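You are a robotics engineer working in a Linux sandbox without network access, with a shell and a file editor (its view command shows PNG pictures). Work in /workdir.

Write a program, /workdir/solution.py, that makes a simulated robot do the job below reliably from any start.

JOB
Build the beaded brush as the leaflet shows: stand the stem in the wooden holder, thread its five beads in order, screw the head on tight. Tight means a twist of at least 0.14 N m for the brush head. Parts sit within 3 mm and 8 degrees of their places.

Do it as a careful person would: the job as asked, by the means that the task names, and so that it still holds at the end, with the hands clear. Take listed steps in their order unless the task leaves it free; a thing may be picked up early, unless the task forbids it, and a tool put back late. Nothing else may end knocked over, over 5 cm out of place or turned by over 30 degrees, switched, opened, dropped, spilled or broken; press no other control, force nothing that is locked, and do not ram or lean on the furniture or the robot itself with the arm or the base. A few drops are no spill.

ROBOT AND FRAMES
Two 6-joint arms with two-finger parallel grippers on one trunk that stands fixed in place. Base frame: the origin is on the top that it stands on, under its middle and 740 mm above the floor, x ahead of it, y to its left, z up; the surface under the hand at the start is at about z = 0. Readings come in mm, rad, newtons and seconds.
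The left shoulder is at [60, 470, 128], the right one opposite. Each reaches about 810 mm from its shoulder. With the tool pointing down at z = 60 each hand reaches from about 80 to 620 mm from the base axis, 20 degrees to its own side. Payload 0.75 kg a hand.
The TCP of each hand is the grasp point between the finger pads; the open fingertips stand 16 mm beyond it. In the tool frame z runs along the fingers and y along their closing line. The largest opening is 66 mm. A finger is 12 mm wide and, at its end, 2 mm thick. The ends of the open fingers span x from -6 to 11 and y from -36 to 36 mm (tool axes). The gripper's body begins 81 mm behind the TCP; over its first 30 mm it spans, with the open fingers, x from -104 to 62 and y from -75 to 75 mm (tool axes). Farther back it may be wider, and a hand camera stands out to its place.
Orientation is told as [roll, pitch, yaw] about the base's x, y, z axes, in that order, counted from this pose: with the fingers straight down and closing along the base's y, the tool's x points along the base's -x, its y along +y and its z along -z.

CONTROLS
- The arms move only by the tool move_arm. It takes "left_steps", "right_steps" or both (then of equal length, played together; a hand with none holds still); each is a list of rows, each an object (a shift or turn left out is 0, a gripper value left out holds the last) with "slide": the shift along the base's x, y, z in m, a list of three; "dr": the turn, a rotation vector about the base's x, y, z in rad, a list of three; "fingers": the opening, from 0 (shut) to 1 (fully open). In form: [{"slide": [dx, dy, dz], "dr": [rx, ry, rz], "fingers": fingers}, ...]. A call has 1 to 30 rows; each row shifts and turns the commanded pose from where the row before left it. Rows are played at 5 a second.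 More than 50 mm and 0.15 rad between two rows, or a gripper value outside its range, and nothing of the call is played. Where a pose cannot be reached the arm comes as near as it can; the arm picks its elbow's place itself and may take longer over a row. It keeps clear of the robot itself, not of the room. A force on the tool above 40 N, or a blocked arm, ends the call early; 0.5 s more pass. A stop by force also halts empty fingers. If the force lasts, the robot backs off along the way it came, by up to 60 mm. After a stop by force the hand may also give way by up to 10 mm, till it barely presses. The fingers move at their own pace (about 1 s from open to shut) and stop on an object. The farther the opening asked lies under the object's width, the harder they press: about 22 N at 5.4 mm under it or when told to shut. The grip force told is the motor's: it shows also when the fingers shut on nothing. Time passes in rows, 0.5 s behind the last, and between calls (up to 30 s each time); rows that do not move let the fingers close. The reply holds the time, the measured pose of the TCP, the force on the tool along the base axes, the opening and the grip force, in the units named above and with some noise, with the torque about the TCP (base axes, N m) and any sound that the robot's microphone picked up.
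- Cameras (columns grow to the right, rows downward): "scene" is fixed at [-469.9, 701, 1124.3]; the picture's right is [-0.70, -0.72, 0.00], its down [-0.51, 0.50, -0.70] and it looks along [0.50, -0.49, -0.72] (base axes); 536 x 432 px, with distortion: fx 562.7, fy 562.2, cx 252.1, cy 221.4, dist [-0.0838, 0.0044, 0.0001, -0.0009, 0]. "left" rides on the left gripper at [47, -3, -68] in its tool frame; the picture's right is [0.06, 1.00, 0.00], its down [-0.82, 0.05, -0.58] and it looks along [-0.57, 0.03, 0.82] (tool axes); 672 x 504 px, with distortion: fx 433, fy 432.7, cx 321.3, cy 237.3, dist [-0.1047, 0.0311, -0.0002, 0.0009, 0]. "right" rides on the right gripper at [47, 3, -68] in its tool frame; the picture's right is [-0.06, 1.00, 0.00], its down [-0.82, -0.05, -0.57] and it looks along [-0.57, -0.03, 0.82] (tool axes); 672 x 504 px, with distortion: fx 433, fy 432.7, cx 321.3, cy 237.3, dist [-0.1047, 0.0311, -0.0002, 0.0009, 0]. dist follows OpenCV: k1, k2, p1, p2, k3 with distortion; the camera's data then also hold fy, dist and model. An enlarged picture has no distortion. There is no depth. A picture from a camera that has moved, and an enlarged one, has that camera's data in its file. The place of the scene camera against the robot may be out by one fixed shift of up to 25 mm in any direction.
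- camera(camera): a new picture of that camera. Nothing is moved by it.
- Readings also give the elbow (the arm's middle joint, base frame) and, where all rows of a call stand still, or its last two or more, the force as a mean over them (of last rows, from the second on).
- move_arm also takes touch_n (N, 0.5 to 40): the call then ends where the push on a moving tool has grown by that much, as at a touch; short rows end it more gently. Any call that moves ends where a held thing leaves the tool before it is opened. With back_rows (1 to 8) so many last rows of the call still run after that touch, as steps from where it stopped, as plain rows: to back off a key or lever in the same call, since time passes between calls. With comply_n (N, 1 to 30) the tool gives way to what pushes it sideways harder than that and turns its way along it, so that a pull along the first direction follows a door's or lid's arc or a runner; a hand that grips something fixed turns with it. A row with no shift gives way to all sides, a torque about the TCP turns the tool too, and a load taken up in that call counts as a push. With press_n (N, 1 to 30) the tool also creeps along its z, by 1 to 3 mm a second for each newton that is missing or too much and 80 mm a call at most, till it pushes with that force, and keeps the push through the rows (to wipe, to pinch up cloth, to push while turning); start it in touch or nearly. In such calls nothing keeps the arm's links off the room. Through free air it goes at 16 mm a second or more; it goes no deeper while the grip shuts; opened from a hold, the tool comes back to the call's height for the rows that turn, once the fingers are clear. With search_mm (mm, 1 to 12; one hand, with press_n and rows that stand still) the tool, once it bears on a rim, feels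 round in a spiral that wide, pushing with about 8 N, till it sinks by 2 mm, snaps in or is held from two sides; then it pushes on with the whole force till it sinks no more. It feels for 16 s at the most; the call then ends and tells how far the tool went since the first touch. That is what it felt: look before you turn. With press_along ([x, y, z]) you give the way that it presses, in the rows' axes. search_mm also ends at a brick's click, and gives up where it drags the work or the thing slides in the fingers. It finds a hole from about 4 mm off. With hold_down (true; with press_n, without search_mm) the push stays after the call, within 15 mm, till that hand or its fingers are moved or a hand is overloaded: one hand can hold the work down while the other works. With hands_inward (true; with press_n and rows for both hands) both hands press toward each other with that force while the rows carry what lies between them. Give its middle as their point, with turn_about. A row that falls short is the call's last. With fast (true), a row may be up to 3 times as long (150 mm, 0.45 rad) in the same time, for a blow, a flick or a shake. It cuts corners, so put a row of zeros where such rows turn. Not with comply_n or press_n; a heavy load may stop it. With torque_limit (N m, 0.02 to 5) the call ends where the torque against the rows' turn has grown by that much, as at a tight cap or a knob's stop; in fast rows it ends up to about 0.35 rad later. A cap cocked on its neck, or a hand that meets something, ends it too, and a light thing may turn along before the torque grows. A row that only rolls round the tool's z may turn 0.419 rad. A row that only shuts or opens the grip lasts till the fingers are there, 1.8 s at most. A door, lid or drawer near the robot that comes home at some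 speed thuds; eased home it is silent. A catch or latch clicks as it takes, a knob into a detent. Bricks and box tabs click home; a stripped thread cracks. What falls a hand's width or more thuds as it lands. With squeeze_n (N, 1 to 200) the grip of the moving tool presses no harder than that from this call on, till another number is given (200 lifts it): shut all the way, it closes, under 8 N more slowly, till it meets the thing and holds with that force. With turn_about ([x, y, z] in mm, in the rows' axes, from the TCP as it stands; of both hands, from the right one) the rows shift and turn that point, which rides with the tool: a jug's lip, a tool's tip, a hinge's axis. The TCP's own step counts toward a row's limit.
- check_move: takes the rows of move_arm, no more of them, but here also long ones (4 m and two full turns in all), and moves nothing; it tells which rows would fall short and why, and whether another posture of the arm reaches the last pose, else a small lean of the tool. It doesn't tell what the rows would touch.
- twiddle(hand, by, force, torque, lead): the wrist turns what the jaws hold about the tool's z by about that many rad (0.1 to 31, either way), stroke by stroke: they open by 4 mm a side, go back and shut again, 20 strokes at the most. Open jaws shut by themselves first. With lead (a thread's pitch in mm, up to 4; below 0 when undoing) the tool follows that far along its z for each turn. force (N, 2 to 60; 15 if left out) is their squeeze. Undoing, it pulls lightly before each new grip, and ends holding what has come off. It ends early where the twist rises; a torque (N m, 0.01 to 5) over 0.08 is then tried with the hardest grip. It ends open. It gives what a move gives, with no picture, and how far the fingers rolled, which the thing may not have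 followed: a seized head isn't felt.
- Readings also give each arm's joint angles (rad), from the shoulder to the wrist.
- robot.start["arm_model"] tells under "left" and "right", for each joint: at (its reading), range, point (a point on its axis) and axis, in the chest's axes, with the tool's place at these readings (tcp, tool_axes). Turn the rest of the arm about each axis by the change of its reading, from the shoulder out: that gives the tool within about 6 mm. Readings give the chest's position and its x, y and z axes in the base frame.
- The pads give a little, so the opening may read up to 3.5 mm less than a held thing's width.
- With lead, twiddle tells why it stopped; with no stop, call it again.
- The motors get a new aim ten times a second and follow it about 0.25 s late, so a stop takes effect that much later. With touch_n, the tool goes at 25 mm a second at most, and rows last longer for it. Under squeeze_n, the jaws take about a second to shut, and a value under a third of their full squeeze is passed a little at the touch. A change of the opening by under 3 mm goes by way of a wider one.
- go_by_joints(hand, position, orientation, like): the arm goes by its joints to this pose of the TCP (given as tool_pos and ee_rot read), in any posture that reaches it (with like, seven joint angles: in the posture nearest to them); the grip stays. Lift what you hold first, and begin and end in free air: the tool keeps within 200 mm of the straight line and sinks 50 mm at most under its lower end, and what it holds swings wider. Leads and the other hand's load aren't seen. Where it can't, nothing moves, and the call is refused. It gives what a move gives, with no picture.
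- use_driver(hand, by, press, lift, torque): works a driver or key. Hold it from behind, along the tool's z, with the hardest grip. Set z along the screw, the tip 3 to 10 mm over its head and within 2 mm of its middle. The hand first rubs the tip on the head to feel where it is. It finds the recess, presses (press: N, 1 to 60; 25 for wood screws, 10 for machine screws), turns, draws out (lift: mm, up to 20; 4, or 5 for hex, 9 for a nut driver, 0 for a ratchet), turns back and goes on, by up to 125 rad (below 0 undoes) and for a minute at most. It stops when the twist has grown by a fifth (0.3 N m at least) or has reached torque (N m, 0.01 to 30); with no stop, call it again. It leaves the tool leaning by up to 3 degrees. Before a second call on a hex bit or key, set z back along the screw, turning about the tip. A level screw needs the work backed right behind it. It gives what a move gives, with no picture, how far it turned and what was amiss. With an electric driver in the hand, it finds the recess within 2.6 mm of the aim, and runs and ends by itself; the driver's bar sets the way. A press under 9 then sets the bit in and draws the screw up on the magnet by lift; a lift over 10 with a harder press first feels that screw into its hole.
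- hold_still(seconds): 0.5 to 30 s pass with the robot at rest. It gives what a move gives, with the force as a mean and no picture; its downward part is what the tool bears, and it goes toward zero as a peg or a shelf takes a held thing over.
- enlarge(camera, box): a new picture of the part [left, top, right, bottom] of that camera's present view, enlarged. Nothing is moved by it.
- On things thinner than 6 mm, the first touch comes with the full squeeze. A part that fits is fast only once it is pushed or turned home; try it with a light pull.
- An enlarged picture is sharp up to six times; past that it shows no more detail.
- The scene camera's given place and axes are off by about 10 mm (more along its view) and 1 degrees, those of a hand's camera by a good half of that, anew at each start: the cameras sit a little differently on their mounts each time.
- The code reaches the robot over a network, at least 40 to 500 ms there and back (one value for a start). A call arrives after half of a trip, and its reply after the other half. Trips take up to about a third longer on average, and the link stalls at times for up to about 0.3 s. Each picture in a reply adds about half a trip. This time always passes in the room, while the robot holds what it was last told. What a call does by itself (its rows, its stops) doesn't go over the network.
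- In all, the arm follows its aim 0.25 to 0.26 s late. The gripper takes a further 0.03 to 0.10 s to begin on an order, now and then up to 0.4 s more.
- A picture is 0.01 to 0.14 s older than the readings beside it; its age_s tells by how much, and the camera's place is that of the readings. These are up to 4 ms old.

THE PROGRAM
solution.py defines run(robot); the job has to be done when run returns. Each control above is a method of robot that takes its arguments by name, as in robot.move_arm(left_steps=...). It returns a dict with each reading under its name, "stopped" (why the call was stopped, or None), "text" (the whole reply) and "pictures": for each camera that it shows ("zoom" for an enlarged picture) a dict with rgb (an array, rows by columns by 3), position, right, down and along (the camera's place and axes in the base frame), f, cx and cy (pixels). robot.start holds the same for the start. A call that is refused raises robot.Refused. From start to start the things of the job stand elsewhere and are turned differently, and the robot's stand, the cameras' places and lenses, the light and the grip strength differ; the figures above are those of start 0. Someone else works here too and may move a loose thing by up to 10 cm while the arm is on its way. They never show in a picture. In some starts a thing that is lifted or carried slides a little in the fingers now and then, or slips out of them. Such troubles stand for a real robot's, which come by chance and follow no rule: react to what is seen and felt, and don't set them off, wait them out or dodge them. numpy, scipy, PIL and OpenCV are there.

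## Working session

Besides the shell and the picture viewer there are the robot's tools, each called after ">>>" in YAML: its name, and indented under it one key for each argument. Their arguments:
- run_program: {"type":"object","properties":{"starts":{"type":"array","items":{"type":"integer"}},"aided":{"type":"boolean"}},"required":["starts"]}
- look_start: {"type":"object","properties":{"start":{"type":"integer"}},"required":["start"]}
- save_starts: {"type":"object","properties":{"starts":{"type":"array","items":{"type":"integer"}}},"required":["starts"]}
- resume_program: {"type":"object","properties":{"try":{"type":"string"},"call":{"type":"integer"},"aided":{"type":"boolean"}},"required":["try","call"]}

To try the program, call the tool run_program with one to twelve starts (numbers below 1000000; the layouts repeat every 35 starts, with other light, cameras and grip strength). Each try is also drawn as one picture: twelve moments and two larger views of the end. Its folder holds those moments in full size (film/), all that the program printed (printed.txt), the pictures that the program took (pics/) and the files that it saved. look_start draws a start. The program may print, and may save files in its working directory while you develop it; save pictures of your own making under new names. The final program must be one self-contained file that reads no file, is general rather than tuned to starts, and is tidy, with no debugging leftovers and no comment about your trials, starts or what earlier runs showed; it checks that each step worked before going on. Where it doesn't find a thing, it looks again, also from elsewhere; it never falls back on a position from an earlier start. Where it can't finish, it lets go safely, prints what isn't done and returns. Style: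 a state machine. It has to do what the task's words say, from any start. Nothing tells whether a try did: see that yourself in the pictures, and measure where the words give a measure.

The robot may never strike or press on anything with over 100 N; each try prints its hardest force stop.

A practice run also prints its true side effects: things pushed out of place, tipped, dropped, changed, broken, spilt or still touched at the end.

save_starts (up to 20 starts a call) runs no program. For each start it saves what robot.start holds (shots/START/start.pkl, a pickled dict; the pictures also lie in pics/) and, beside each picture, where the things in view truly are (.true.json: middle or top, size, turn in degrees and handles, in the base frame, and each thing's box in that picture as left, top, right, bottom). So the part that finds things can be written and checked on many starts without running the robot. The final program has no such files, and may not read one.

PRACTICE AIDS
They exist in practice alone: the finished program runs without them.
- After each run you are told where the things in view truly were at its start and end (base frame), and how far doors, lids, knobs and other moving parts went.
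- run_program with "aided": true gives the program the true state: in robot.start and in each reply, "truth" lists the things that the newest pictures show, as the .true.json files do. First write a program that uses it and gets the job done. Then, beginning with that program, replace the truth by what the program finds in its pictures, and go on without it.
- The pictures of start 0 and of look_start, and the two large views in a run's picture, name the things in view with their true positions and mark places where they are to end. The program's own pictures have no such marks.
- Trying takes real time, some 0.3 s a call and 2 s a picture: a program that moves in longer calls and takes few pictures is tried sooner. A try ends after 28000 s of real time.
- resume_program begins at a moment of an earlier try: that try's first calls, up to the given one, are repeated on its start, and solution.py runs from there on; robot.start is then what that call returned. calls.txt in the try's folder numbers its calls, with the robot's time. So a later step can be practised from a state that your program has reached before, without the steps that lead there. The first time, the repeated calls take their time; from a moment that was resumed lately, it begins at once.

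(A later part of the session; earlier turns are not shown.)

```bash
cd /workdir && cat src/b_kin.py src/d_view.py; cat work/dev.py work/dev_stem.py work/build.py work/S.py
```

```text
# --------------------------------------------------------------------------
# Geometry and kinematics
# --------------------------------------------------------------------------

def unit(v):
    v = np.asarray(v, float)
    return v / np.maximum(norm(v, axis=-1, keepdims=True), 1e-12)


def turn(vector):
    """Rotation matrix of a rotation vector."""
    return cv2.Rodrigues(np.asarray(vector, float))[0]


def turn_vector(matrix):
    return Rotation.from_matrix(matrix).as_rotvec()


def turn_onto(a, b):
    """The smallest rotation that takes the direction a to b."""
    axis = np.cross(a, b)
    if norm(axis) < 1e-9:
        return np.eye(3) if np.dot(a, b) > 0 else turn(np.pi * unit(np.cross(a, [0.6, 0.8, 0.1])))
    return turn(unit(axis) * np.arctan2(norm(axis), np.dot(a, b)))


def angle_between(a, b):
    return np.arctan2(norm(np.cross(a, b)), np.dot(a, b))


def wrap(angle, period=2 * np.pi):
    return (angle + period / 2) % period - period / 2


def about(axis, angle):
    """Rotation about the x (0), y (1) or z (2) axis; angle may be an array."""
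    angle = np.asarray(angle, float)
    i, j = (axis + 1) % 3, (axis + 2) % 3
    R = np.zeros(angle.shape + (3, 3))
    R[..., axis, axis] = 1
    R[..., i, i] = R[..., j, j] = np.cos(angle)
    R[..., j, i] = np.sin(angle)
    R[..., i, j] = -np.sin(angle)
    return R


def hand_axes(yaw, pitch=0.0):
    """Tool axes: the camera looks towards yaw; pitch swings the fingers that way."""
    return about(2, yaw) @ about(1, -pitch) @ FINGERS_DOWN


class Pose:
    """A frame: axes R (as columns) and origin p."""

    def __init__(self, R, p):
        self.R, self.p = np.array(R, float), np.array(p, float)

    def __matmul__(self, other):
        return Pose(self.R @ other.R, self.place(other.p))

    def place(self, points):
        return np.asarray(points, float) @ self.R.T + self.p

    def local(self, points):
        return (np.asarray(points, float) - self.p) @ self.R

    def inverse(self):
        return Pose(self.R.T, -self.p @ self.R)

    def moved(self, shift):
        return Pose(self.R, self.p + shift)

    @property
    def axis(self):
        return self.R[:, 2]


FLIP = Pose(about(0, np.pi), np.zeros(3))


def forward(hand, q):
    """Tool axes, TCP, wrist and elbow for joint angles q[..., 6]."""
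    s, q = SIDE[hand], np.asarray(q, float)
    R = about(2, s * q[..., 0]) @ about(1, q[..., 1])
    elbow = SHOULDER[hand] + R @ UPPER_ARM
    R = R @ about(1, q[..., 2])
    wrist = elbow + FOREARM * R[..., 2]
    R = R @ about(2, s * q[..., 3]) @ about(1, q[..., 4]) @ about(2, s * q[..., 5])
    return R, wrist + WRIST_TO_TCP * R[..., 2], wrist, elbow


def inverse(hand, pose):
    """Joint angles (elbow up) for a tool pose; the arm is stretched where it is too far."""
    s = SIDE[hand]
    w = pose.p - WRIST_TO_TCP * pose.axis - SHOULDER[hand]
    upper, offset = norm(UPPER_ARM), np.arctan2(UPPER_ARM[0], UPPER_ARM[2])
    cosine = np.clip((w @ w - upper ** 2 - FOREARM ** 2) / (2 * upper * FOREARM), -1, 1)
    bend, waist = np.arccos(cosine), np.arctan2(w[1], w[0])
    lean = (np.arctan2(np.hypot(w[0], w[1]), w[2])
            - np.arctan2(FOREARM * np.sin(bend), upper + FOREARM * cosine))
    M = (about(2, waist) @ about(1, lean + bend)).T @ pose.R
    return np.array([s * waist, lean - offset, bend + offset, s * np.arctan2(M[1, 2], M[0, 2]),
                     np.arccos(np.clip(M[2, 2], -1, 1)), s * np.arctan2(M[2, 1], -M[2, 0])])


def jacobian(hand, q):
    """Shift of the TCP (rows 0-2) and turn of the tool (rows 3-5) per joint."""
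    R, p = forward(hand, np.vstack([q, q + 1e-5 * np.eye(6)]))[:2]
    return np.vstack([(p[1:] - p[0]).T, turn_vector(R[1:] @ R[0].T).T]) / 1e-5


def closest_point(origins, directions):
    """The point nearest to a bundle of rays, and its largest distance from them."""
    across = np.eye(3) - directions[:, :, None] * directions[:, None, :]
    point = np.linalg.solve(across.sum(0) + 1e-9 * np.eye(3), np.einsum("nij,nj->i", across, origins))
    return point, norm(np.einsum("nij,nj->ni", across, point - origins), axis=1).max()
# --------------------------------------------------------------------------
# Cameras and pictures
# --------------------------------------------------------------------------

class Rig:
    """What turns one arm's joint readings into true poses of its tool and camera.

    errors: six joint offsets, the shift of the arm's base and the turn of the camera on its mount.
    fingertips: the point between the fingertips, in the camera's frame.
    """

    SPREAD = np.array([0.03] * 3 + [0.06] * 3 + [6.0] * 3 + [0.01] * 3)

    def __init__(self, hand, start):
        self.hand = hand
        self.lens = start["pictures"][hand]
        tool = Pose(np.array(start["arm_model"][hand]["tool_axes"]).T, start[hand + "_tool_pos"])
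        self.told_mount = tool.inverse() @ self.told_camera(self.lens)
        self.errors = np.zeros(12)
        self.fingertips = self.told_mount.local(FINGERTIPS)
        self.gains = np.ones(3)

    @staticmethod
    def told_camera(picture):
        axes = np.column_stack([picture["right"], picture["down"], picture["along"]])
        return Pose(Rotation.from_matrix(axes).as_matrix(), picture["position"])

    def mount(self, errors=None):
        R = turn((self.errors if errors is None else errors)[9:]) @ self.told_mount.R
        return Pose(R, FINGERTIPS - R @ self.fingertips)

    def tool(self, q):
        R, p = forward(self.hand, q + self.errors[:6])[:2]
        return Pose(R, p + self.errors[6:9])

    def joints(self, pose):
        """The readings at which the tool truly has this pose."""
        return inverse(self.hand, pose.moved(-self.errors[6:9])) - self.errors[:6]

    def cameras(self, q, errors):
        """Axes and places of the camera for many readings at once."""
        R, p = forward(self.hand, q + errors[:6])[:2]
        mount = self.mount(errors)
        return R @ mount.R, p + errors[6:9] + R @ mount.p

    def balance(self, views):
        """Set the colour gains so that the table's colour comes out as (1, 1, 1)."""
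        table = np.array([150, 0, 0]) + grid((150, 6), (400, 6), (0, 1))
        rgb = np.concatenate([sample(cv2.blur(view.rgb, (5, 5)), view.project(table[view.sees(table)]))
                              for view in views])
        rgb = rgb[rgb.min(1) > 40].astype(float)
        chroma = np.log(rgb[:, [0, 2]] / rgb[:, 1:2])
        centre = np.median(chroma, 0)
        for radius in (0.2, 0.1, 0.06, 0.06):
            centre = np.median(chroma[norm(chroma - centre, axis=1) < radius], 0)
        level = np.median(rgb[norm(chroma - centre, axis=1) < 0.06, 1])
        self.gains = 1 / (level * np.exp([centre[0], 0, centre[1]]))


def ramp(x, zero, one):
    return np.clip((x - zero) / (one - zero), 0, 1)


# Warmth, green tint and brightness, from red, green and blue.
OPPONENTS = np.array([[1, 0, -1], [-0.5, 1, -0.5], [0.3, 0.5, 0.2]], np.float32)

# How well a pixel fits a colour, from the logarithms of these three against the table's.
COLOURS = {
    "teal": lambda w, t, b: ramp(t, 0.1, 0.25) * ramp(w, -0.05, -0.2),
    "purple": lambda w, t, b: ramp(t, -0.12, -0.28) * ramp(w + 0.2 * t, 0.15, 0.05),
    "pink": lambda w, t, b: ramp(t, -0.12, -0.25) * ramp(w + 0.2 * t, 0.1, 0.25) * ramp(b, -1.6, -1.2),
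    "gold": lambda w, t, b: ramp(t - 0.165 * w, -0.02, 0.02) * ramp(w, 0.45, 0.75),
    "orange": lambda w, t, b: ramp(w, 1.05, 1.3) * ramp(t - 0.17 * w, 0, -0.04) * ramp(t, 0.03, 0.08),
    "wood": lambda w, t, b: ramp(w, 0.4, 0.55) * ramp(abs(t - 0.11 * w), 0.07, 0.04) * ramp(b, -1.1, -0.8),
    "brown": lambda w, t, b: ramp(w, 0.3, 0.55) * ramp(t - 0.04 * w, 0.01, -0.02) * ramp(t, -0.2, -0.12),
    "pale": lambda w, t, b: (ramp(w + 0.25 * b.clip(0, 0.5), 0.14, 0.24) * ramp(w, 0.62, 0.5)
                             * ramp(abs(t), 0.1, 0.06) * ramp(b, -0.7, -0.3)),
    "dark": lambda w, t, b: ramp(b, -0.25, -0.6) * ramp(w, 0.05, 0.15) * ramp(w, 0.7, 0.5),
    "steel": lambda w, t, b: (ramp(w, 0.08, 0.18) * ramp(w, 0.58, 0.46) * ramp(abs(t - 0.01), 0.09, 0.05)
                              * ramp(b, -1.1, -0.7)),
    "table": lambda w, t, b: ramp(abs(w), 0.17, 0.1) * ramp(abs(t), 0.09, 0.05) * ramp(b, -1.2, -0.9),
}


def sample(image, uv):
    """Bilinear values of an image at the pixels uv[..., 2]; 0 outside."""
    flat = np.asarray(uv, np.float32).reshape(-1, 2)
    flat = np.clip(np.pad(flat, ((0, 256 - len(flat) % 256), (0, 0))), -9, 9999).reshape(-1, 256, 2)
    values = cv2.remap(image, flat, None, cv2.INTER_LINEAR).reshape((-1,) + image.shape[2:])
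    return values[:uv.size // 2].reshape(uv.shape[:-1] + image.shape[2:])


class View:
    """A picture of a hand's camera, free of distortion, with the arm's readings."""

    MARGIN = 20

    def __init__(self, rig, picture, opening):
        self.rig, self.opening = rig, opening
        self.q = inverse(rig.hand, rig.told_camera(picture) @ rig.told_mount.inverse())
        self.f = picture["f"]
        self.centre = np.array([picture["cx"], picture["cy"]], float)
        self.rgb = np.asarray(picture["rgb"], np.uint8)
        self.frame = np.ones(self.rgb.shape[:2], np.float32)
        if "dist" in picture:
            lens = np.array([[self.f, 0, self.centre[0]], [0, picture["fy"], self.centre[1]], [0, 0, 1]])
            self.centre += self.MARGIN
            ideal = np.array([[self.f, 0, self.centre[0]], [0, self.f, self.centre[1]], [0, 0, 1]])
            size = tuple(n + 2 * self.MARGIN for n in self.rgb.shape[1::-1])
            maps = cv2.initUndistortRectifyMap(lens, np.array(picture["dist"], float), None, ideal, size,
                                               cv2.CV_32FC1)
            self.rgb = cv2.remap(self.rgb, *maps, cv2.INTER_CUBIC, borderMode=cv2.BORDER_REPLICATE)
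            self.frame = cv2.remap(self.frame, *maps, cv2.INTER_NEAREST)
        self.frame = cv2.erode(self.frame, np.ones((7, 7)), borderValue=0)
        self.maps = {}
        self.place()

    def place(self, tool=None):
        """Take the poses of the tool and the camera from the rig as it is now, or from a given tool."""
        self.tool = tool or self.rig.tool(self.q)
        self.camera = self.tool @ self.rig.mount()
        self.fingers = [solid.at(self.tool @ side) for side in finger_places(self.opening)
                        for solid in (FINGER, KNUCKLE)]
        return self

    @cached_property
    def image(self):
        return cv2.GaussianBlur(self.rgb.astype(np.float32), (0, 0), 0.8) * self.rig.gains.astype(np.float32)

    @cached_property
    def colours(self):
        colours = cv2.transform(np.log(self.image + 0.04), OPPONENTS)
        coarse = colours[::8, ::8].reshape(-1, 3)
        table = coarse[COLOURS["table"](*coarse.T) > 0.5]
        if len(table) > 200:
            colours[..., 2] -= np.clip(np.median(table[:, 2]), -0.4, 0.4)
        return colours

    def likeness(self, colour):
        if colour not in self.maps:
            self.maps[colour] = COLOURS[colour](*cv2.split(self.colours)).astype(np.float32) * self.frame
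        return self.maps[colour]

    def project(self, points):
        local = self.camera.local(points)
        return self.centre + self.f * local[..., :2] / np.maximum(local[..., 2:], 1.0)

    def rays(self, uv):
        xy = (np.asarray(uv, float) - self.centre) / self.f
        return unit(np.concatenate([xy, np.ones(xy.shape[:-1] + (1,))], -1)) @ self.camera.R.T

    def on_level(self, uv, z):
        """Where the rays through these pixels meet the height z."""
        eye, rays = self.camera.p, self.rays(uv)
        return eye + rays * ((z - eye[2]) / np.minimum(rays[..., 2:], -0.02))

    def scale(self, points):
        """Pixels per mm at some points."""
        return self.f / np.maximum(self.camera.local(points)[..., 2], 1.0)

    def sees(self, points, blockers=()):
        """Which points lie in the picture, and neither behind a finger nor behind a blocker."""
        seen = sample(self.frame, self.project(points)) > 0.99
        for solid in [*self.fingers, *blockers]:
            if seen.any():
                seen[seen] = ~solid.hides(self.camera.p, points[seen], 0.6)
        return seen

    def across(self, points, tangents):
        """The pixels of some edge points, and the directions across the edges there."""
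        uv = self.project(points)
        return uv, unit(self.project(points + 0.01 * tangents) - uv)[..., ::-1] * [1, -1]

    def contrast(self, points, tangents, width):
        """How clearly (0 to 1) the colours differ on the two sides of some edge points."""
        uv, normals = self.across(points, tangents)
        step = sample(self.colours, uv + width * normals) - sample(self.colours, uv - width * normals)
        step = norm(step * [1.2, 2.0, 1.0], axis=-1)
        return step / (step + 0.25)

    def edginess(self, uv, steps):
        """How much more (-1 to 1) the colours change over some steps about these pixels than square to them."""
        across, along = (norm((sample(self.colours, uv + way) - sample(self.colours, uv - way)) * [2, 3, 1], axis=-1)
                         for way in (steps, steps[..., ::-1] * [1, -1]))
        return (across - along) / (across + along + 0.1)

    def find_edges(self, uv, normals, reach):
        """How far along the normals the clearest edge lies, within reach pixels, and how clear it is."""
        offsets = np.arange(-np.ceil(reach) - 1, np.ceil(reach) + 1.1, 0.5)
        lines = uv[:, None] + offsets[:, None] * normals[:, None]
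        aside = normals[:, None, ::-1] * [1.5, -1.5]
        profile = sum(sample(self.image, lines + k * aside) for k in (-1, 0, 1)) / 3
        slope = norm((profile[:, 2:] - profile[:, :-2]) @ OPPONENTS.T * [1.2, 2.0, 1.0], axis=-1)
        slope /= profile.mean((1, 2))[:, None] + 0.15
        offsets, rows = offsets[1:-1], np.arange(len(uv))
        peak = (slope[:, 1:-1] >= slope[:, :-2]) & (slope[:, 1:-1] > slope[:, 2:])
        best = (peak * slope[:, 1:-1] * np.exp(-0.7 * (offsets[1:-1] / reach) ** 2)).argmax(1) + 1
        before, top, after = (slope[rows, best + k] for k in (-1, 0, 1))
        fine = np.clip(0.25 * (after - before) / np.maximum(2 * top - before - after, 1e-6), -0.25, 0.25)
        return offsets[best] + fine, top / (top + 0.03) * peak[rows, best - 1]
# ---- dev wrapper ----
import sys,time as _time,traceback,pickle as _pk; sys.path.insert(0,'/workdir/work')
from rec import Rec
np.set_printoptions(suppress=True,precision=1,linewidth=200)
_TN={'head':'brush head','stem':'brush stem'}
_LOG=[]; _print=print; _CASES=[]; _JOB=[None]; _DEPTH=[0]
def _log(*a): _LOG.append(' '.join(str(x) for x in a))
def print(*a): _log('PRINT',*a); _print(*a)
def _truth(robot,name,full=False):
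    for n,k,r in robot.calls[::-1]:
        if r['pictures']:
            for t in r.get('truth',[]):
                if t['name']==_TN.get(name,name): return t if full else '%s tilt %s yaw %s'%(t['centre'],t.get('tilt'),t.get('yaw'))
< truncated lines 330-333 >
... _JOB[0] else None
View.__init__=_vi
def _pack(x):
    if isinstance(x,View): return ('#view',x.rig.hand,x.call,x.opening,_pack(x.tool),[s.corners for s in x.fingers[4:]])
    if isinstance(x,Pose): return ('#pose',x.R.copy(),x.p.copy())
    if isinstance(x,Solid): return ('#solid',x.corners)
    if isinstance(x,World): return ('#world',{k:_pack(v) for k,v in x.poses.items()})
    if isinstance(x,Shape): return ('#shape',[k for k,v in SHAPES.items() if v is x][0])
    if isinstance(x,Arm): return ('#arm',x.hand,x.q.copy())
    if isinstance(x,Grip): return None
    if isinstance(x,(list,tuple)): return [_pack(y) for y in x]
    return copy.deepcopy(x)
def _spy(fname,fmt,cls=None):
    f=getattr(cls,fname) if cls else globals()[fname]
    def g(*a,**k):
        if _DEPTH[0]: return f(*a,**k)
        args=_pack(a); _DEPTH[0]+=1
        try: r=f(*a,**k)
        finally: _DEPTH[0]-=1
        j=_JOB[0]
        _CASES.append(dict(f=fname,args=args,out=_pack(r) if fname!='grips' else None,call=len(j.robot.calls),part=j.part,world=_pack(j.world),rigs={x.hand:(x.rig.errors.copy(),x.rig.fingertips.copy(),x.rig.gains.copy()) for x in j.arms}))
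        _log('   ',fname,'#%d'%(len(_CASES)-1),fmt(r,*a)); return r
    if cls: setattr(cls,fname,g)
    else: globals()[fname]=g
_tilt=lambda p:np.degrees(np.arccos(np.clip(p.axis[2],-1,1)))
_pp=lambda r:'%s tilt %.0f yaw %.0f'%(r.p,_tilt(r),np.degrees(np.arctan2(r.R[1,0],r.R[0,0])))
_ed=lambda n,v,p,b:' edges %.2f'%best_by_edges(v,SHAPES[n],p,cube(0,1),.5,blockers=b)[1]
_spy('sharpen',lambda r,n,v,p,b,*a:'%s '%n+('d%s tilt %.0f'%(r.p-p.p,_tilt(r))+_ed(n,v,r,b) if r else 'NONE'))
_spy('find_load',lambda r,n,v,h:'d%s turn %s share %.2f'%(r[0].p-h.p,np.degrees(turn_vector(r[0].R@h.R.T)),r[1]))
_spy('find_tip',lambda r,v,p,*s:'d%s'%(r-p) if r is not None else 'NONE')
_spy('recognise',lambda r,w,n,v:'%s '%n+(_pp(r)+_ed(n,v,r,w.blockers([n])) if r else 'NONE'),World)
_spy('take_stock',lambda r,w,v,f:'missing %s'%[n for n in (*w.LOOSE,*BOARDS,'leaflet','holder') if n not in w.poses],World)
_spy('grips',lambda r,w,a,n:'%d'%len(r)+(' %s slant %.2f open %.0f'%(r[0].arm.hand,np.arctan2(-r[0].hold.axis[0],-r[0].hold.axis[2]),r[0].opening) if r else ''))
def _state(name):
    f=getattr(Job,name)
    def g(self):
        _log('%s [%s %s] call %d t %.0f'%(name.upper(),self.part,self.arm.hand,len(self.robot.calls),_time.process_time()))
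        part=self.part
        try: return f(self)
        finally:
            if name in('inspect','drag','approach','insert','release','stroke','tighten','set_down','reach_head'): _log('    truth',_truth(self.robot,part),'open %.1f twist %.2f'%(self.arm.opening,self.arm.twist))
    setattr(Job,name,g)
for _n in 'begin calibrate search find_holder make_room inspect plan drag approach grasp carry check_grip align insert release set_down reach_head stroke tighten recover finish'.split(): _state(_n)
_lower=Arm.lower
def _l(self,goal,entry,*aa):
    tr=[]; line=self.line
    def spy(*a,**k):
        r=line(*a,**k); d=self.tool.p-goal.p; tr.append('%.0f:%.1f/%.0f'%(self.tool.p[2]-entry,norm(d[:2]),self.force[2])); return r
    self.line=spy
    try: r=_lower(self,goal,entry,*aa)
    finally: del self.line
    _log('    lower',r,' '.join(tr)); return r
Arm.lower=_l
_send=Arm.send
def _s(self,rows,**o):
    r=_send(self,rows,**o); rep=self.robot.calls[-1][2]
    if rep['stopped']: _log('    STOP',rep['stopped'][:110])
    if rep.get('sound') or 'thud' in rep['text'] or 'crack' in rep['text']: _log('    SOUND',[l for l in rep['text'].split('\n') if 'sound' in l or 'thud' in l or 'crack' in l])
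    return r
Arm.send=_s
def run(robot):
    robot=Rec(robot)
    try:
        _JOB[0]=Job(robot); _JOB[0].run()
    except Exception: _log(traceback.format_exc()); _print(traceback.format_exc()[-600:])
    finally: robot.save(cases=_CASES); open('log.txt','w').write('\n'.join(_LOG)+'\n')
# ---- dev wrapper ----
import sys,time as _time,traceback,pickle as _pk; sys.path.insert(0,'/workdir/work')
from rec import Rec
np.set_printoptions(suppress=True,precision=1,linewidth=200)
_TN={'head':'brush head','stem':'brush stem'}
_LOG=[]; _print=print; _CASES=[]; _JOB=[None]; _DEPTH=[0]
def _log(*a): _LOG.append(' '.join(str(x) for x in a))
def print(*a): _log('PRINT',*a); _print(*a)
def _truth(robot,name,full=False):
    for n,k,r in robot.calls[::-1]:
        if r['pictures']:
            for t in r.get('truth',[]):
                if t['name']==_TN.get(name,name): return t if full else '%s tilt %s yaw %s'%(t['centre'],t.get('tilt'),t.get('yaw'))
            return None if full else '-'
_vinit=View.__init__
def _vi(self,*a):
    _vinit(self,*a); self.call=len(_JOB[0].robot.calls)-1 if _JOB[0] else None
View.__init__=_vi
def _pack(x):
    if isinstance(x,View): return ('#view',x.rig.hand,x.call,x.opening,_pack(x.tool),[s.corners for s in x.fingers[4:]])
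    if isinstance(x,Pose): return ('#pose',x.R.copy(),x.p.copy())
    if isinstance(x,Solid): return ('#solid',x.corners)
    if isinstance(x,World): return ('#world',{k:_pack(v) for k,v in x.poses.items()})
    if isinstance(x,Shape): return ('#shape',[k for k,v in SHAPES.items() if v is x][0])
    if isinstance(x,Arm): return ('#arm',x.hand,x.q.copy())
    if isinstance(x,Grip): return None
    if isinstance(x,(list,tuple)): return [_pack(y) for y in x]
    return copy.deepcopy(x)
def _spy(fname,fmt,cls=None):
    f=getattr(cls,fname) if cls else globals()[fname]
    def g(*a,**k):
        if _DEPTH[0]: return f(*a,**k)
        args=_pack(a); _DEPTH[0]+=1
        try: r=f(*a,**k)
        finally: _DEPTH[0]-=1
        j=_JOB[0]
        _CASES.append(dict(f=fname,args=args,out=_pack(r) if fname!='grips' else None,call=len(j.robot.calls),part=j.part,world=_pack(j.world),rigs={x.hand:(x.rig.errors.copy(),x.rig.fingertips.copy(),x.rig.gains.copy()) for x in j.arms}))
        _log('   ',fname,'#%d'%(len(_CASES)-1),fmt(r,*a)); return r
    if cls: setattr(cls,fname,g)
    else: globals()[fname]=g
_tilt=lambda p:np.degrees(np.arccos(np.clip(p.axis[2],-1,1)))
_pp=lambda r:'%s tilt %.0f yaw %.0f'%(r.p,_tilt(r),np.degrees(np.arctan2(r.R[1,0],r.R[0,0])))
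_ed=lambda n,v,p,b:' edges %.2f'%best_by_edges(v,SHAPES[n],p,cube(0,1),.5,blockers=b)[1]
_spy('sharpen',lambda r,n,v,p,b,*a:'%s '%n+('d%s tilt %.0f'%(r.p-p.p,_tilt(r))+_ed(n,v,r,b) if r else 'NONE'))
_spy('find_load',lambda r,n,v,h:'d%s turn %s share %.2f'%(r[0].p-h.p,np.degrees(turn_vector(r[0].R@h.R.T)),r[1]))
_spy('find_tip',lambda r,v,p,*s:'d%s'%(r-p) if r is not None else 'NONE')
_spy('recognise',lambda r,w,n,v:'%s '%n+(_pp(r)+_ed(n,v,r,w.blockers([n])) if r else 'NONE'),World)
_spy('take_stock',lambda r,w,v,f:'missing %s'%[n for n in (*w.LOOSE,*BOARDS,'leaflet','holder') if n not in w.poses],World)
_spy('grips',lambda r,w,a,n:'%d'%len(r)+(' %s slant %.2f open %.0f'%(r[0].arm.hand,np.arctan2(-r[0].hold.axis[0],-r[0].hold.axis[2]),r[0].opening) if r else ''))
def _state(name):
    f=getattr(Job,name)
    def g(self):
        _log('%s [%s %s] call %d t %.0f'%(name.upper(),self.part,self.arm.hand,len(self.robot.calls),_time.process_time()))
        part=self.part
        try: return f(self)
        finally:
            if name in('inspect','drag','approach','insert','release','stroke','tighten','set_down','reach_head'): _log('    truth',_truth(self.robot,part),'open %.1f twist %.2f'%(self.arm.opening,self.arm.twist))
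    setattr(Job,name,g)
for _n in 'begin calibrate search find_holder make_room inspect plan drag approach grasp carry check_grip align insert release set_down reach_head stroke tighten recover finish'.split(): _state(_n)
_lower=Arm.lower
def _l(self,goal,entry,*aa):
    tr=[]; line=self.line
    def spy(*a,**k):
        r=line(*a,**k); d=self.tool.p-goal.p; tr.append('%.0f:%.1f/%.0f'%(self.tool.p[2]-entry,norm(d[:2]),self.force[2])); return r
    self.line=spy
    try: r=_lower(self,goal,entry,*aa)
    finally: del self.line
    _log('    lower',r,' '.join(tr)); return r
Arm.lower=_l
_send=Arm.send
def _s(self,rows,**o):
    r=_send(self,rows,**o); rep=self.robot.calls[-1][2]
    if rep['stopped']: _log('    STOP',rep['stopped'][:110])
    if rep.get('sound') or 'thud' in rep['text'] or 'crack' in rep['text']: _log('    SOUND',[l for l in rep['text'].split('\n') if 'sound' in l or 'thud' in l or 'crack' in l])
    return r
Arm.send=_s
def run(robot):
    robot=Rec(robot)
    try:
        _JOB[0]=Job(robot); _JOB[0].run()
    except Exception: _log(traceback.format_exc()); _print(traceback.format_exc()[-600:])
    finally: robot.save(cases=_CASES); open('log.txt','w').write('\n'.join(_LOG)+'\n')
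# ---- fault injection (practice only): the fingers open unknown to the program ----
_PLAN={}
_send2=Arm.send
def _s2(self,rows,**o):
    j=_JOB[0]
    if j and not _PLAN:
        g=np.random.default_rng(int(abs(sum(j.robot.start['right_tool_pos'])+sum(j.robot.start['left_tool_pos'])+sum(j.robot.start['right_force']))*100))
        for n in ORDER: _PLAN[n]=int(g.choice([2,2,3,4,5,6,7] if n in('stem','head') else [3,4,5,6,7,8])) if g.random()<(1.0 if n=='head' else 0.7 if n=='stem' else 0.25) else None
        _PLAN['stem']=int(g.choice([2,2,2,3,3,4,5])); _PLAN['count']=0; _log('DROPS',_PLAN)
    if j and j.carrying and 'slide' in rows[0]:
        if _PLAN.get(j.part)==_PLAN['count']:
            _PLAN[j.part]=None; _PLAN['count']=0
            _log('PRINT INJECT drop',j.part,'at',self.tool.p)
            for f in (min(1,(self.opening+20)/66),0.): self.robot.move_arm(**{self.hand+'_steps':[{'fingers':f},{}]})
        _PLAN['count']+=1
    elif j and not j.carrying: _PLAN['count']=0
    return _send2(self,rows,**o)
Arm.send=_s2

_acc=Job.accept
def _a(self):
    _acc(self); return self.finish
Job.accept=_a
import glob,sys
def source(upto='z'):
    return '\n\n'.join(open(f).read().strip('\n')+'\n' for f in sorted(glob.glob('/workdir/src/[a-y]_*.py')) if f.split('/')[-1][0]<=upto)
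if __name__=='__main__':
    s=source()
    if len(sys.argv)>1: s+='\n\n'+open(sys.argv[1]).read()
    open('/workdir/solution.py','w').write(s)
import sys; sys.path.insert(0,'/workdir/work')
import build
open('/workdir/work/_sol.py','w').write(build.source())
from _sol import *
import pickle,glob,os,time
from rec import load
from sheet import sheet
np.set_printoptions(suppress=True,linewidth=200,precision=2)
def truth(r): return {t['name']+('' if 'board' not in t['name'] else str(int(t['size'][0]))):t for t in r['truth']}
def alltruth(D):
    T=truth(D['start'])
    for n,k,r in D['calls']:
        if 'truth' in r:
            for a,b in truth(r).items(): T.setdefault(a,b)
    return T
def survey_views(D,n=8):
    rigs={h:Rig(h,D['start']) for h in HANDS}; views=[]
    for h in HANDS:
        V=[View(rigs[h],r['pictures'][h],D['start'][h+'_gripper_width']) for nm,k,r in D['calls'] if h in r['pictures']][:n]
        rigs[h].balance(V); views+=V
    return rigs,views
def bgr(v,gain=140): return np.ascontiguousarray(np.clip(v.rgb*v.rig.gains*[.87,1,1.13]*gain,0,255).astype(np.uint8)[...,::-1])
def cal15(rig):
    rig.errors=np.r_[np.radians([-0.3,-0.05,0.18,0.95,-0.54,-0.24]),-0.8,-1.6,0.7,np.radians([-0.59,-0.36,0.2])]
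    rig.fingertips=Pose(rig.mount().R,rig.told_mount.p+[5.7,10.7,1.1]).local(FINGERTIPS)
def closeups():
    L=pickle.load(open('/workdir/runs/008_start15/log.pkl','rb')); rig=Rig('right',L['start']); cal15(rig)
    V=[View(rig,e['pic'],66.) for e in [e for e in L['log'] if 'pic' in e][:28]]; rig.balance(V[::2])
    return rig,V,truth(L['start'])
def dots(im,v,P,col=(0,0,255),r=1):
    for u in v.project(np.atleast_2d(P)):
        if abs(u).max()<2000: cv2.circle(im,(int(round(u[0]*16)),int(round(u[1]*16))),int(r*16),col,-1,cv2.LINE_AA,4)
    return im
def overlay(v,shape,pose,im=None,col=(0,0,255),r=1,**k):
    return dots(bgr(v) if im is None else im,v,shown_edges(v,shape,pose,**k)[0],col,r)
def crop(im,v,p,mm,size=300):
    u=v.project(np.array(p,float)); k=size/(mm*v.scale(np.array(p,float))); M=np.array([[k,0,size/2-k*u[0]],[0,k,size/2-k*u[1]]]); return cv2.warpAffine(im,M,(size,size),flags=cv2.INTER_CUBIC)
SURVEYS={int(r.split('start')[1]):r for r in glob.glob('/workdir/runs/01[178]_*')}
TN={'head':'brush head','stem':'brush stem'}
def fulltruth(n,D):
    T=alltruth(D)
    for f in glob.glob('/workdir/shots/%d/pics/*.true.json'%n):
        import json
        j=json.load(open(f)); j=j if isinstance(j,list) else j.get('things',[])
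        for a,b in truth({'truth':j}).items(): T.setdefault(a,b)
    return T
def calibrated(n):
    D=load(SURVEYS[n]); rigs,views=survey_views(D); T=alltruth(D); f='/workdir/work/cache/cal%d.pkl'%n
    if not os.path.exists(f):
        for h in HANDS: find_fingertips([v for v in views if v.rig is rigs[h]])
        for v in views: v.place()
        P=adjust(list(rigs.values()),first_marks(views))
        off=np.median([P[k]-T[k]['centre'] for k in P if k in T],0)*[1,1,0]
        pickle.dump(({h:(r.errors,r.fingertips) for h,r in rigs.items()},off,P),open(f,'wb'))
    c,off,P=pickle.load(open(f,'rb'))
    for h in HANDS: rigs[h].errors,rigs[h].fingertips=c[h]
    for v in views: v.place()
    return rigs,views,T,off,P
def R_(r): return glob.glob('/workdir/runs/%s'%r)[0] if '/' not in r else r
_D={}
def case(run,i):
    """args, out, world, case dict of a recorded perception call"""
    run=R_(run)
    if run not in _D: _D.clear(); _D[run]=load(run,False)
    D=_D[run]; c=D['cases'][i]; rigs={}
    for h in HANDS:
        rigs[h]=Rig(h,D['start']); rigs[h].errors,rigs[h].fingertips,rigs[h].gains=c['rigs'][h]
    def un(x):
        if isinstance(x,list): return [un(y) for y in x]
        if isinstance(x,tuple) and x and isinstance(x[0],str) and x[0][0]=='#':
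            if x[0]=='#pose': return Pose(x[1],x[2])
            if x[0]=='#solid': return Solid(x[1])
            if x[0]=='#shape': return SHAPES[x[1]]
            if x[0]=='#world':
                w=World(); w.poses={k:un(v) for k,v in x[1].items()}; return w
            if x[0]=='#arm':
                a=Arm.__new__(Arm); a.hand=x[1]; a.rig=rigs[x[1]]; a.q=x[2]; return a
            if x[0]=='#view':
                r=D['calls'][x[2]][2]; p=dict(next(iter(r['pictures'].values()))); p['rgb']=cv2.imread(p['file'])[...,::-1].copy()
                v=View(rigs[x[1]],p,x[3]); v.truth=truth(r) if 'truth' in r else {}; v.place(un(x[4])); v.fingers+=[Solid(s) for s in (x[5] if len(x)>5 else [])]; return v
        return x
    return un(c['args']),un(c['out']),un(c['world']),c
def cases(run,f):
    run=R_(run)
    if run not in _D: _D.clear(); _D[run]=load(run,False)
    return [i for i,c in enumerate(_D[run]['cases']) if c['f']==f]
def arms_at(run,i,call=None):
    """world and arms at a recorded case"""
    a,o,w,c=case(run,i); D=_D[R_(run)]; arms=[]
    r=[r for n,k,r in D['calls'][:call or c['call']] if n=='move_arm'][-1]
    for h in HANDS:
        arm=Arm.__new__(Arm); arm.hand=h; arm.rig=Rig(h,D['start']); arm.rig.errors,arm.rig.fingertips,arm.rig.gains=c['rigs'][h]; arm.read(r); arms.append(arm)
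    return w,arms
```

```bash
cd /workdir && cat src/e_fit.py; cat work/ed.py; cat work/an.py; cat work/t77.py; cat work/t78.py
```

```text
# --------------------------------------------------------------------------
# Fitting shapes to pictures
# --------------------------------------------------------------------------

def shown_edges(view, shape, pose, blockers=(), above=-np.inf, count=80):
    """The edge points of a shape that a view shows, with their tangents, in the base frame."""
    points, tangents = shape.edges(pose.local(view.camera.p), count)
    points, tangents = pose.place(points), tangents @ pose.R.T
    seen = view.sees(points, blockers) & (points[:, 2] > above)
    return points[seen], tangents[seen]


def grid(*axes):
    """All points of a grid, from (reach, step) for each axis."""
    marks = [np.arange(-int(reach / step), int(reach / step) + 1) * step for reach, step in axes]
    return np.stack(np.meshgrid(*marks, indexing="ij"), -1).reshape(-1, len(axes))


def best_by_edges(views, shape, pose, shifts, width=0.4, **limits):
    """The pose with the one of these shifts at which its edges show best; and their score, up to 1."""
    total, count = np.zeros(len(shifts)), 12
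    for view in views:
        points, tangents = shown_edges(view, shape, pose, count=48, **limits)
        if len(points):
            reach = max(1.3, width * view.scale(pose.p))
            total += view.contrast(points + shifts[:, None], tangents, reach).sum(1)
            count += len(points)
    return pose.moved(shifts[total.argmax()] * (total.max() > 0)), total.max() / count


def best_of(fits, count=1):
    """The best of some pairs (pose, score)."""
    return sorted(fits, key=lambda fit: -fit[1])[:count]


def cube(reach, step):
    return grid(*[(reach, step)] * 3)


def refine(views, shape, pose, spread, reaches=(1.2, 0.8, 0.5, 0.35), **limits):
    """Move a pose till the shape's edges lie on those in the views.

    spread says how far it may be expected to go: three shifts and three turns in the base frame.
    Returns the pose and the share of its edges that were found.
    """
    first, weights, share = pose, 1 / np.square(np.maximum(spread, 1e-6)), 0.0
    for reach in reaches:
        rows, gaps, clear, noise = [], [], [], []
        for view in views:
            points, tangents = shown_edges(view, shape, pose, **limits)
            if len(points) < 5:
                continue
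            uv, normals = view.across(points, tangents)
            scale = view.scale(points)
            offsets, clearness = view.find_edges(uv, normals, max(2.0, reach * scale.mean()))
            depthwise = -(normals * (uv - view.centre)).sum(1) / view.f
            across = np.column_stack([normals, depthwise]) @ view.camera.R.T
            rows.append(np.hstack([across, np.cross(points - pose.p, across)]))
            gaps.append(offsets / scale)
            clear.append(clearness)
            noise.append(np.hypot(0.6 / scale, 0.25 * reach))
        if not rows:
            return pose, 0.0
        rows, gaps, clear, noise = (np.concatenate(x) for x in (rows, gaps, clear, noise))
        gone, step = np.r_[pose.p - first.p, turn_vector(pose.R @ first.R.T)], np.zeros(6)
        for tolerance in (4.0, 2.5, 1.5, 1.5):
            trust = clear / (1 + ((gaps - rows @ step) / (tolerance * noise)) ** 2) ** 2
            weighted = rows.T * (0.2 * trust / noise ** 2)
            step = np.linalg.solve(weighted @ rows + np.diag(weights), weighted @ gaps - weights * gone)
        pose, share = Pose(turn(step[3:]) @ pose.R, pose.p + step[:3]), trust.mean()
    return pose, share


def made_to_agree(views, shape, pose, blockers):
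    """Copies of views, each with its camera shifted a little so that it shows the shape at this pose."""
    copies = []
    for view in views:
        shifts = grid((2, 0.25), (2, 0.25)) @ turn_onto(UP, unit(pose.p - view.camera.p))[:, :2].T
        own = best_by_edges([view], shape, pose, shifts, blockers=blockers)[0]
        copies.append(copy.copy(view))
        copies[-1].camera = view.camera.moved(pose.p - own.p)
    return copies


def bore_shades(views, shape, pose):
    """How much darker a bead's bore is than the face round it, in the views that look into it but not through."""
    shades = []
    for view in views:
        eye = pose.local(view.camera.p)
        mouth = np.sign(eye[2]) * (shape.high - 0.4)
        if shape.bore and 0.28 < abs(unit(eye - mouth * UP)[2]) < 0.93:
            bore, face = sample(view.colours, view.project(pose.place(rings([(1.3, mouth), (4.2, mouth)], 12))))[..., 2]
            shades.append(np.clip(np.median(face) - bore.mean(), -0.5, 1.5))
    return shades


def blobs(view, colour):
    """Middles and areas of the patches of a colour, and how much paper lies round each."""
    mask = cv2.morphologyEx(np.uint8(view.likeness(colour) > 0.5), cv2.MORPH_CLOSE, np.ones((3, 3)))
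    mask = cv2.morphologyEx(mask, cv2.MORPH_OPEN, np.ones((3, 3)))
    found = []
    for contour in cv2.findContours(mask, cv2.RETR_CCOMP, cv2.CHAIN_APPROX_SIMPLE)[0]:
        hull = cv2.convexHull(contour)
        moments = cv2.moments(hull)
        if moments["m00"] > 25 and cv2.contourArea(contour, oriented=True) < 0:
            middle = np.array([moments["m10"], moments["m01"]]) / moments["m00"]
            around = middle + 1.8 * np.sqrt(moments["m00"] / np.pi) * rings([(1, 0)], 24)[0, :, :2]
            found.append((middle, moments["m00"], sample(view.likeness("pale"), around).mean()))
    return found


def sightings(view, colour, height, area, sizes=(0.25, 2.0)):
    """Pixels and places of the patches that could be a thing of about this area (mm2) at this height."""
    found = []
    for middle, pixels, paper in blobs(view, colour):
        place = view.on_level(middle, height)
        slant = view.rays(middle) @ view.camera.axis
        size = pixels * slant / view.scale(place) ** 2 / area
        if sizes[0] < size < sizes[1] and paper < 0.65 and on_table(place):
            found.append((middle, place))
    return found


def on_table(place):
    return -130 < place[0] < 680 and abs(place[1]) < 560


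def colour_match(views, shape, axes, places, blockers=(), doubt=0.3):
    """For many poses of a shape: how well (up to 1) all its colours show in the views.

    doubt counts as so many views against each pose, which weighs down those that are seen little.
    """
    fit, shown = np.zeros((2, len(shape.skin), len(places)))
    for view in views:
        ends = places + 0.7 * shape.high * axes[:, :, 2]
        rows = np.nonzero(view.sees(places, blockers) | view.sees(ends, blockers))[0]
        if not len(rows):
            continue
        R, p = axes[rows].transpose(0, 2, 1), places[rows, None]
        for i, (colour, skin) in enumerate(shape.skin.items()):
            points = skin[:, 0] @ R + p
            facing = ((skin[:, 1] @ R) * unit(view.camera.p - points)).sum(-1)
            weight = facing * (facing > 0.25)
            weight /= weight.sum(1, keepdims=True) + 1e-9
            weight[weight > 0] *= view.sees(points[weight > 0], blockers)
            likeness = sample(view.likeness(colour), view.project(points))
            if len(shape.skin) == 1:
                ring = rings([(1.3 * np.hypot(shape.radius, 0.5 * shape.high), 0)], 16)[0] @ view.camera.R.T
                likeness -= sample(view.likeness(colour), view.project(p + ring)).mean(1, keepdims=True)
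            fit[i, rows] += (weight * likeness).sum(1)
            shown[i, rows] += weight.sum(1)
    return np.exp(np.log((fit / (shown + doubt)).clip(0.01)).mean(0))


def find_fingertips(views):
    """Measure where the camera sits against the fingertips, which show alike in all these views."""
    view = copy.copy(views[0])
    view.image = np.mean([each.image for each in views], 0)
    view.colours = cv2.transform(np.log(view.image + 0.04), OPPONENTS)
    view.fingers = []
    edges = finger_edges(view.opening)
    pose = view.tool
    for reach, step in ((21, 1.4), (2, 0.4)):
        pose = best_by_edges([view], edges, pose, cube(reach, step), width=step)[0]
    pose, share = refine([view], edges, pose, [3] * 3 + [0.01] * 3)
    if share > 0.4:
        view.rig.fingertips = view.camera.local(pose.place(FINGERTIPS))
    return share > 0.4


def adjust(rigs, marks):
    """Find the rigs' errors from marks seen in many views.

    marks: {name: (place, heights that it may have, [(view, pixel), ...])}. Returns their places.
    """
    names = list(marks)
    seen = [(i, view, uv) for i, name in enumerate(names) for view, uv in marks[name][2]]
    groups = []
    for rig in rigs:
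        own = [(i, view.q, (uv - view.centre) / view.f) for i, view, uv in seen if view.rig is rig]
        groups.append([np.array(column) for column in zip(*own)])

    def misses(x):
        places, out = x[24:].reshape(-1, 3), []
        for rig, errors, group in zip(rigs, x[:24].reshape(2, 12), groups):
            if group:
                R, p = rig.cameras(group[1], errors)
                local = np.einsum("nji,nj->ni", R, places[group[0]] - p)
                out.append(((local[:, :2] / local[:, 2:] - group[2]) / 0.0015).ravel())
        heights = [min(abs(place[2] - z) for z in marks[name][1]) for name, place in zip(names, places)]
        return np.concatenate([*out, np.array(heights) / 0.7])

    def residuals(x, tolerance):
        miss = misses(x)
        return np.r_[np.sign(miss) * tolerance * np.sqrt(np.log1p((miss / tolerance) ** 2)), x[:24] / spread[:24]]

    x = np.concatenate([rig.errors for rig in rigs] + [marks[name][0] for name in names])
    spread = np.r_[Rig.SPREAD, Rig.SPREAD, np.full(3 * len(names), 10.0)]
    for tolerance in (30, 6, 1.5):
        x = least_squares(residuals, x, x_scale=spread, args=(tolerance,), max_nfev=30, ftol=1e-4).x
    for rig, errors in zip(rigs, x[:24].reshape(2, 12)):
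        rig.errors = errors
    return dict(zip(names, x[24:].reshape(-1, 3)))
def sub(f,a,b):
    f='/workdir/'+f; s=open(f).read(); assert s.count(a)==1,(f,a,s.count(a)); open(f,'w').write(s.replace(a,b))
def cut(f,a,b,new):
    f='/workdir/'+f; s=open(f).read(); i=s.index(a); j=s.index(b,i) if b else len(s); open(f,'w').write(s[:i]+new+s[j:])
import sys,glob,re,pickle
import numpy as np
for run in [r for a in sys.argv[1:] for r in sorted(glob.glob('/workdir/runs/'+a))]:
    print('==',run.split('/')[-1]); part=''
    try: L=open(run+'/log.txt').read().split('\n')
    except Exception as e: print(e); continue
    for l in L:
        m=re.match(r'^([A-Z_]+) \[(.*?)\] call (\d+)',l)
        if m: part=m.group(2)+' c'+m.group(3); st=m.group(1)
        flag=any(k in l for k in ('RECOVER','SET_DOWN','SOUND','NONE','lower False','Traceback','Error')) or l.startswith('PRINT') and 'is built' not in l or ('STOP' in l and 'torque' not in l.lower())
        if 'missing' in l and '[]' not in l: flag=True
        m=re.search(r'(find_load|sharpen|find_tip) #\d+ .*?d\[(.*?)\]',l)
        if m:
            d=np.linalg.norm([float(x) for x in m.group(2).split()])
            flag|=d>{'find_load':3.0,'sharpen':6,'find_tip':6}[m.group(1)]
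            t=re.search(r'turn \[(.*?)\] share (.*)',l)
            if t: flag|=(np.linalg.norm([float(x) for x in t.group(1).split()])>8 and not prev.strip().startswith("lower")) or float(t.group(2))<(0.5 if "bead" in part else 0.33)
        if flag and not ('lower False' in l and part.startswith('head')): print('  ',part,'|',l.strip()[:170])
        prev=l
# random lying stems/heads in all layouts: drag if needed, grip, re-lay; count steps till a fitting grip
from S import *
import multiprocessing as mp
from t18 import FA,world
def one(k):
    n=k%35; g=np.random.default_rng(k); name=sys.argv[1]
    rigs,W,T,off=world(n); arms=[FA(r) for r in rigs.values()]; t=time.time()
    for f in ORDER[:ORDER.index(name)]:
        s=Seat(f,W.poses['holder']); W.poses[f]=s.part(np.pi/2,-s.depth)
    home=W.poses[name].p; H=W.poses['holder'].p
    while True:
        xy=(home+g.uniform()*(H-home))[:2]+g.normal(0,50,2)
        R=about(2,g.uniform(0,7))@about(1,np.radians(95 if name=='stem' else 90))@about(2,np.pi/6*(name=='stem'))
        pose=Pose(R,[*xy,0]); pose.p[2]=-SHAPES[name].lowest(pose)
        b=load_balls(name,pose)
        if min((s.distance(b[:,:3])-b[:,3]+2).min() for s in W.solids([name]))>0: break
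    W.poses[name]=pose; out='%3d %s '%(k,pose.p[:2].round()); ok=False; sd=dr=0
    while sd<5 and dr<5:
        if min(outlooks(W,a,name)[1] for a in arms)>99: out+=' NOLOOK'
        G=[g_ for g_ in grips(W,arms,name)[:40] if Room(g_.arm,W.solids(),g_.opening).route(backed_off(g_.tool)[-1])]
        if not G:
            w=drag_way(W,arms,name); dr+=1
            if not w: out+=' NODRAG'; break
            out+=' drag%s'%w[2][:2].round(); W.poses[name]=W.poses[name].moved(w[2]); continue
        gr=G[0]; out+=' %s%.1f'%(gr.arm.hand[0],np.arctan2(-gr.hold.axis[0],-gr.hold.axis[2]))
        if Seat(name,W.poses["holder"]).best_spin(gr.arm,W.solids([name]),gr.hold,gr.opening)[0]<99: ok=True; break
        t0=time.time(); goal=free_spot(W,arms,gr,name,gr.tool@gr.hold); sd+=1
        if not goal: out+=' NOSPOT'; break
        W.put(name,goal@gr.hold); out+=' lay%s(%.0fs)'%(W.poses[name].p[:2].round(),time.time()-t0)
    return out+(' OK' if ok else ' FAIL')+' t%.0f'%(time.time()-t)
if __name__=='__main__':
    with mp.Pool(2) as p:
        for o in p.imap(one,range(int(sys.argv[2]),int(sys.argv[3]))): print(o,flush=True)
# which slants of the stem can be fitted, per layout and arm
from S import *
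from t18 import FA,world
for n in range(35):
    rigs,W,T,off=world(n); arms=[FA(r) for r in rigs.values()]; seat=Seat('stem',W.poses['holder']); others=W.solids(['stem']); out='%2d '%n
    for arm in arms:
        out+=' | '+arm.hand[0]
        for slant in (0.7,0.8,0.9,1.0,1.1):
            R=hand_axes(np.pi/6,slant); c=[]
            for extra in (0,np.pi/6):
                R=hand_axes(np.pi/6+extra,slant)
                hold=Pose(R,[0,0,9]-R@PAD).inverse()
                c.append(seat.best_spin(arm,others,hold,39)[0])
            out+=' %.1f:%s'%(slant,''.join('y' if x<99 else '-' for x in c))
    print(out)
```

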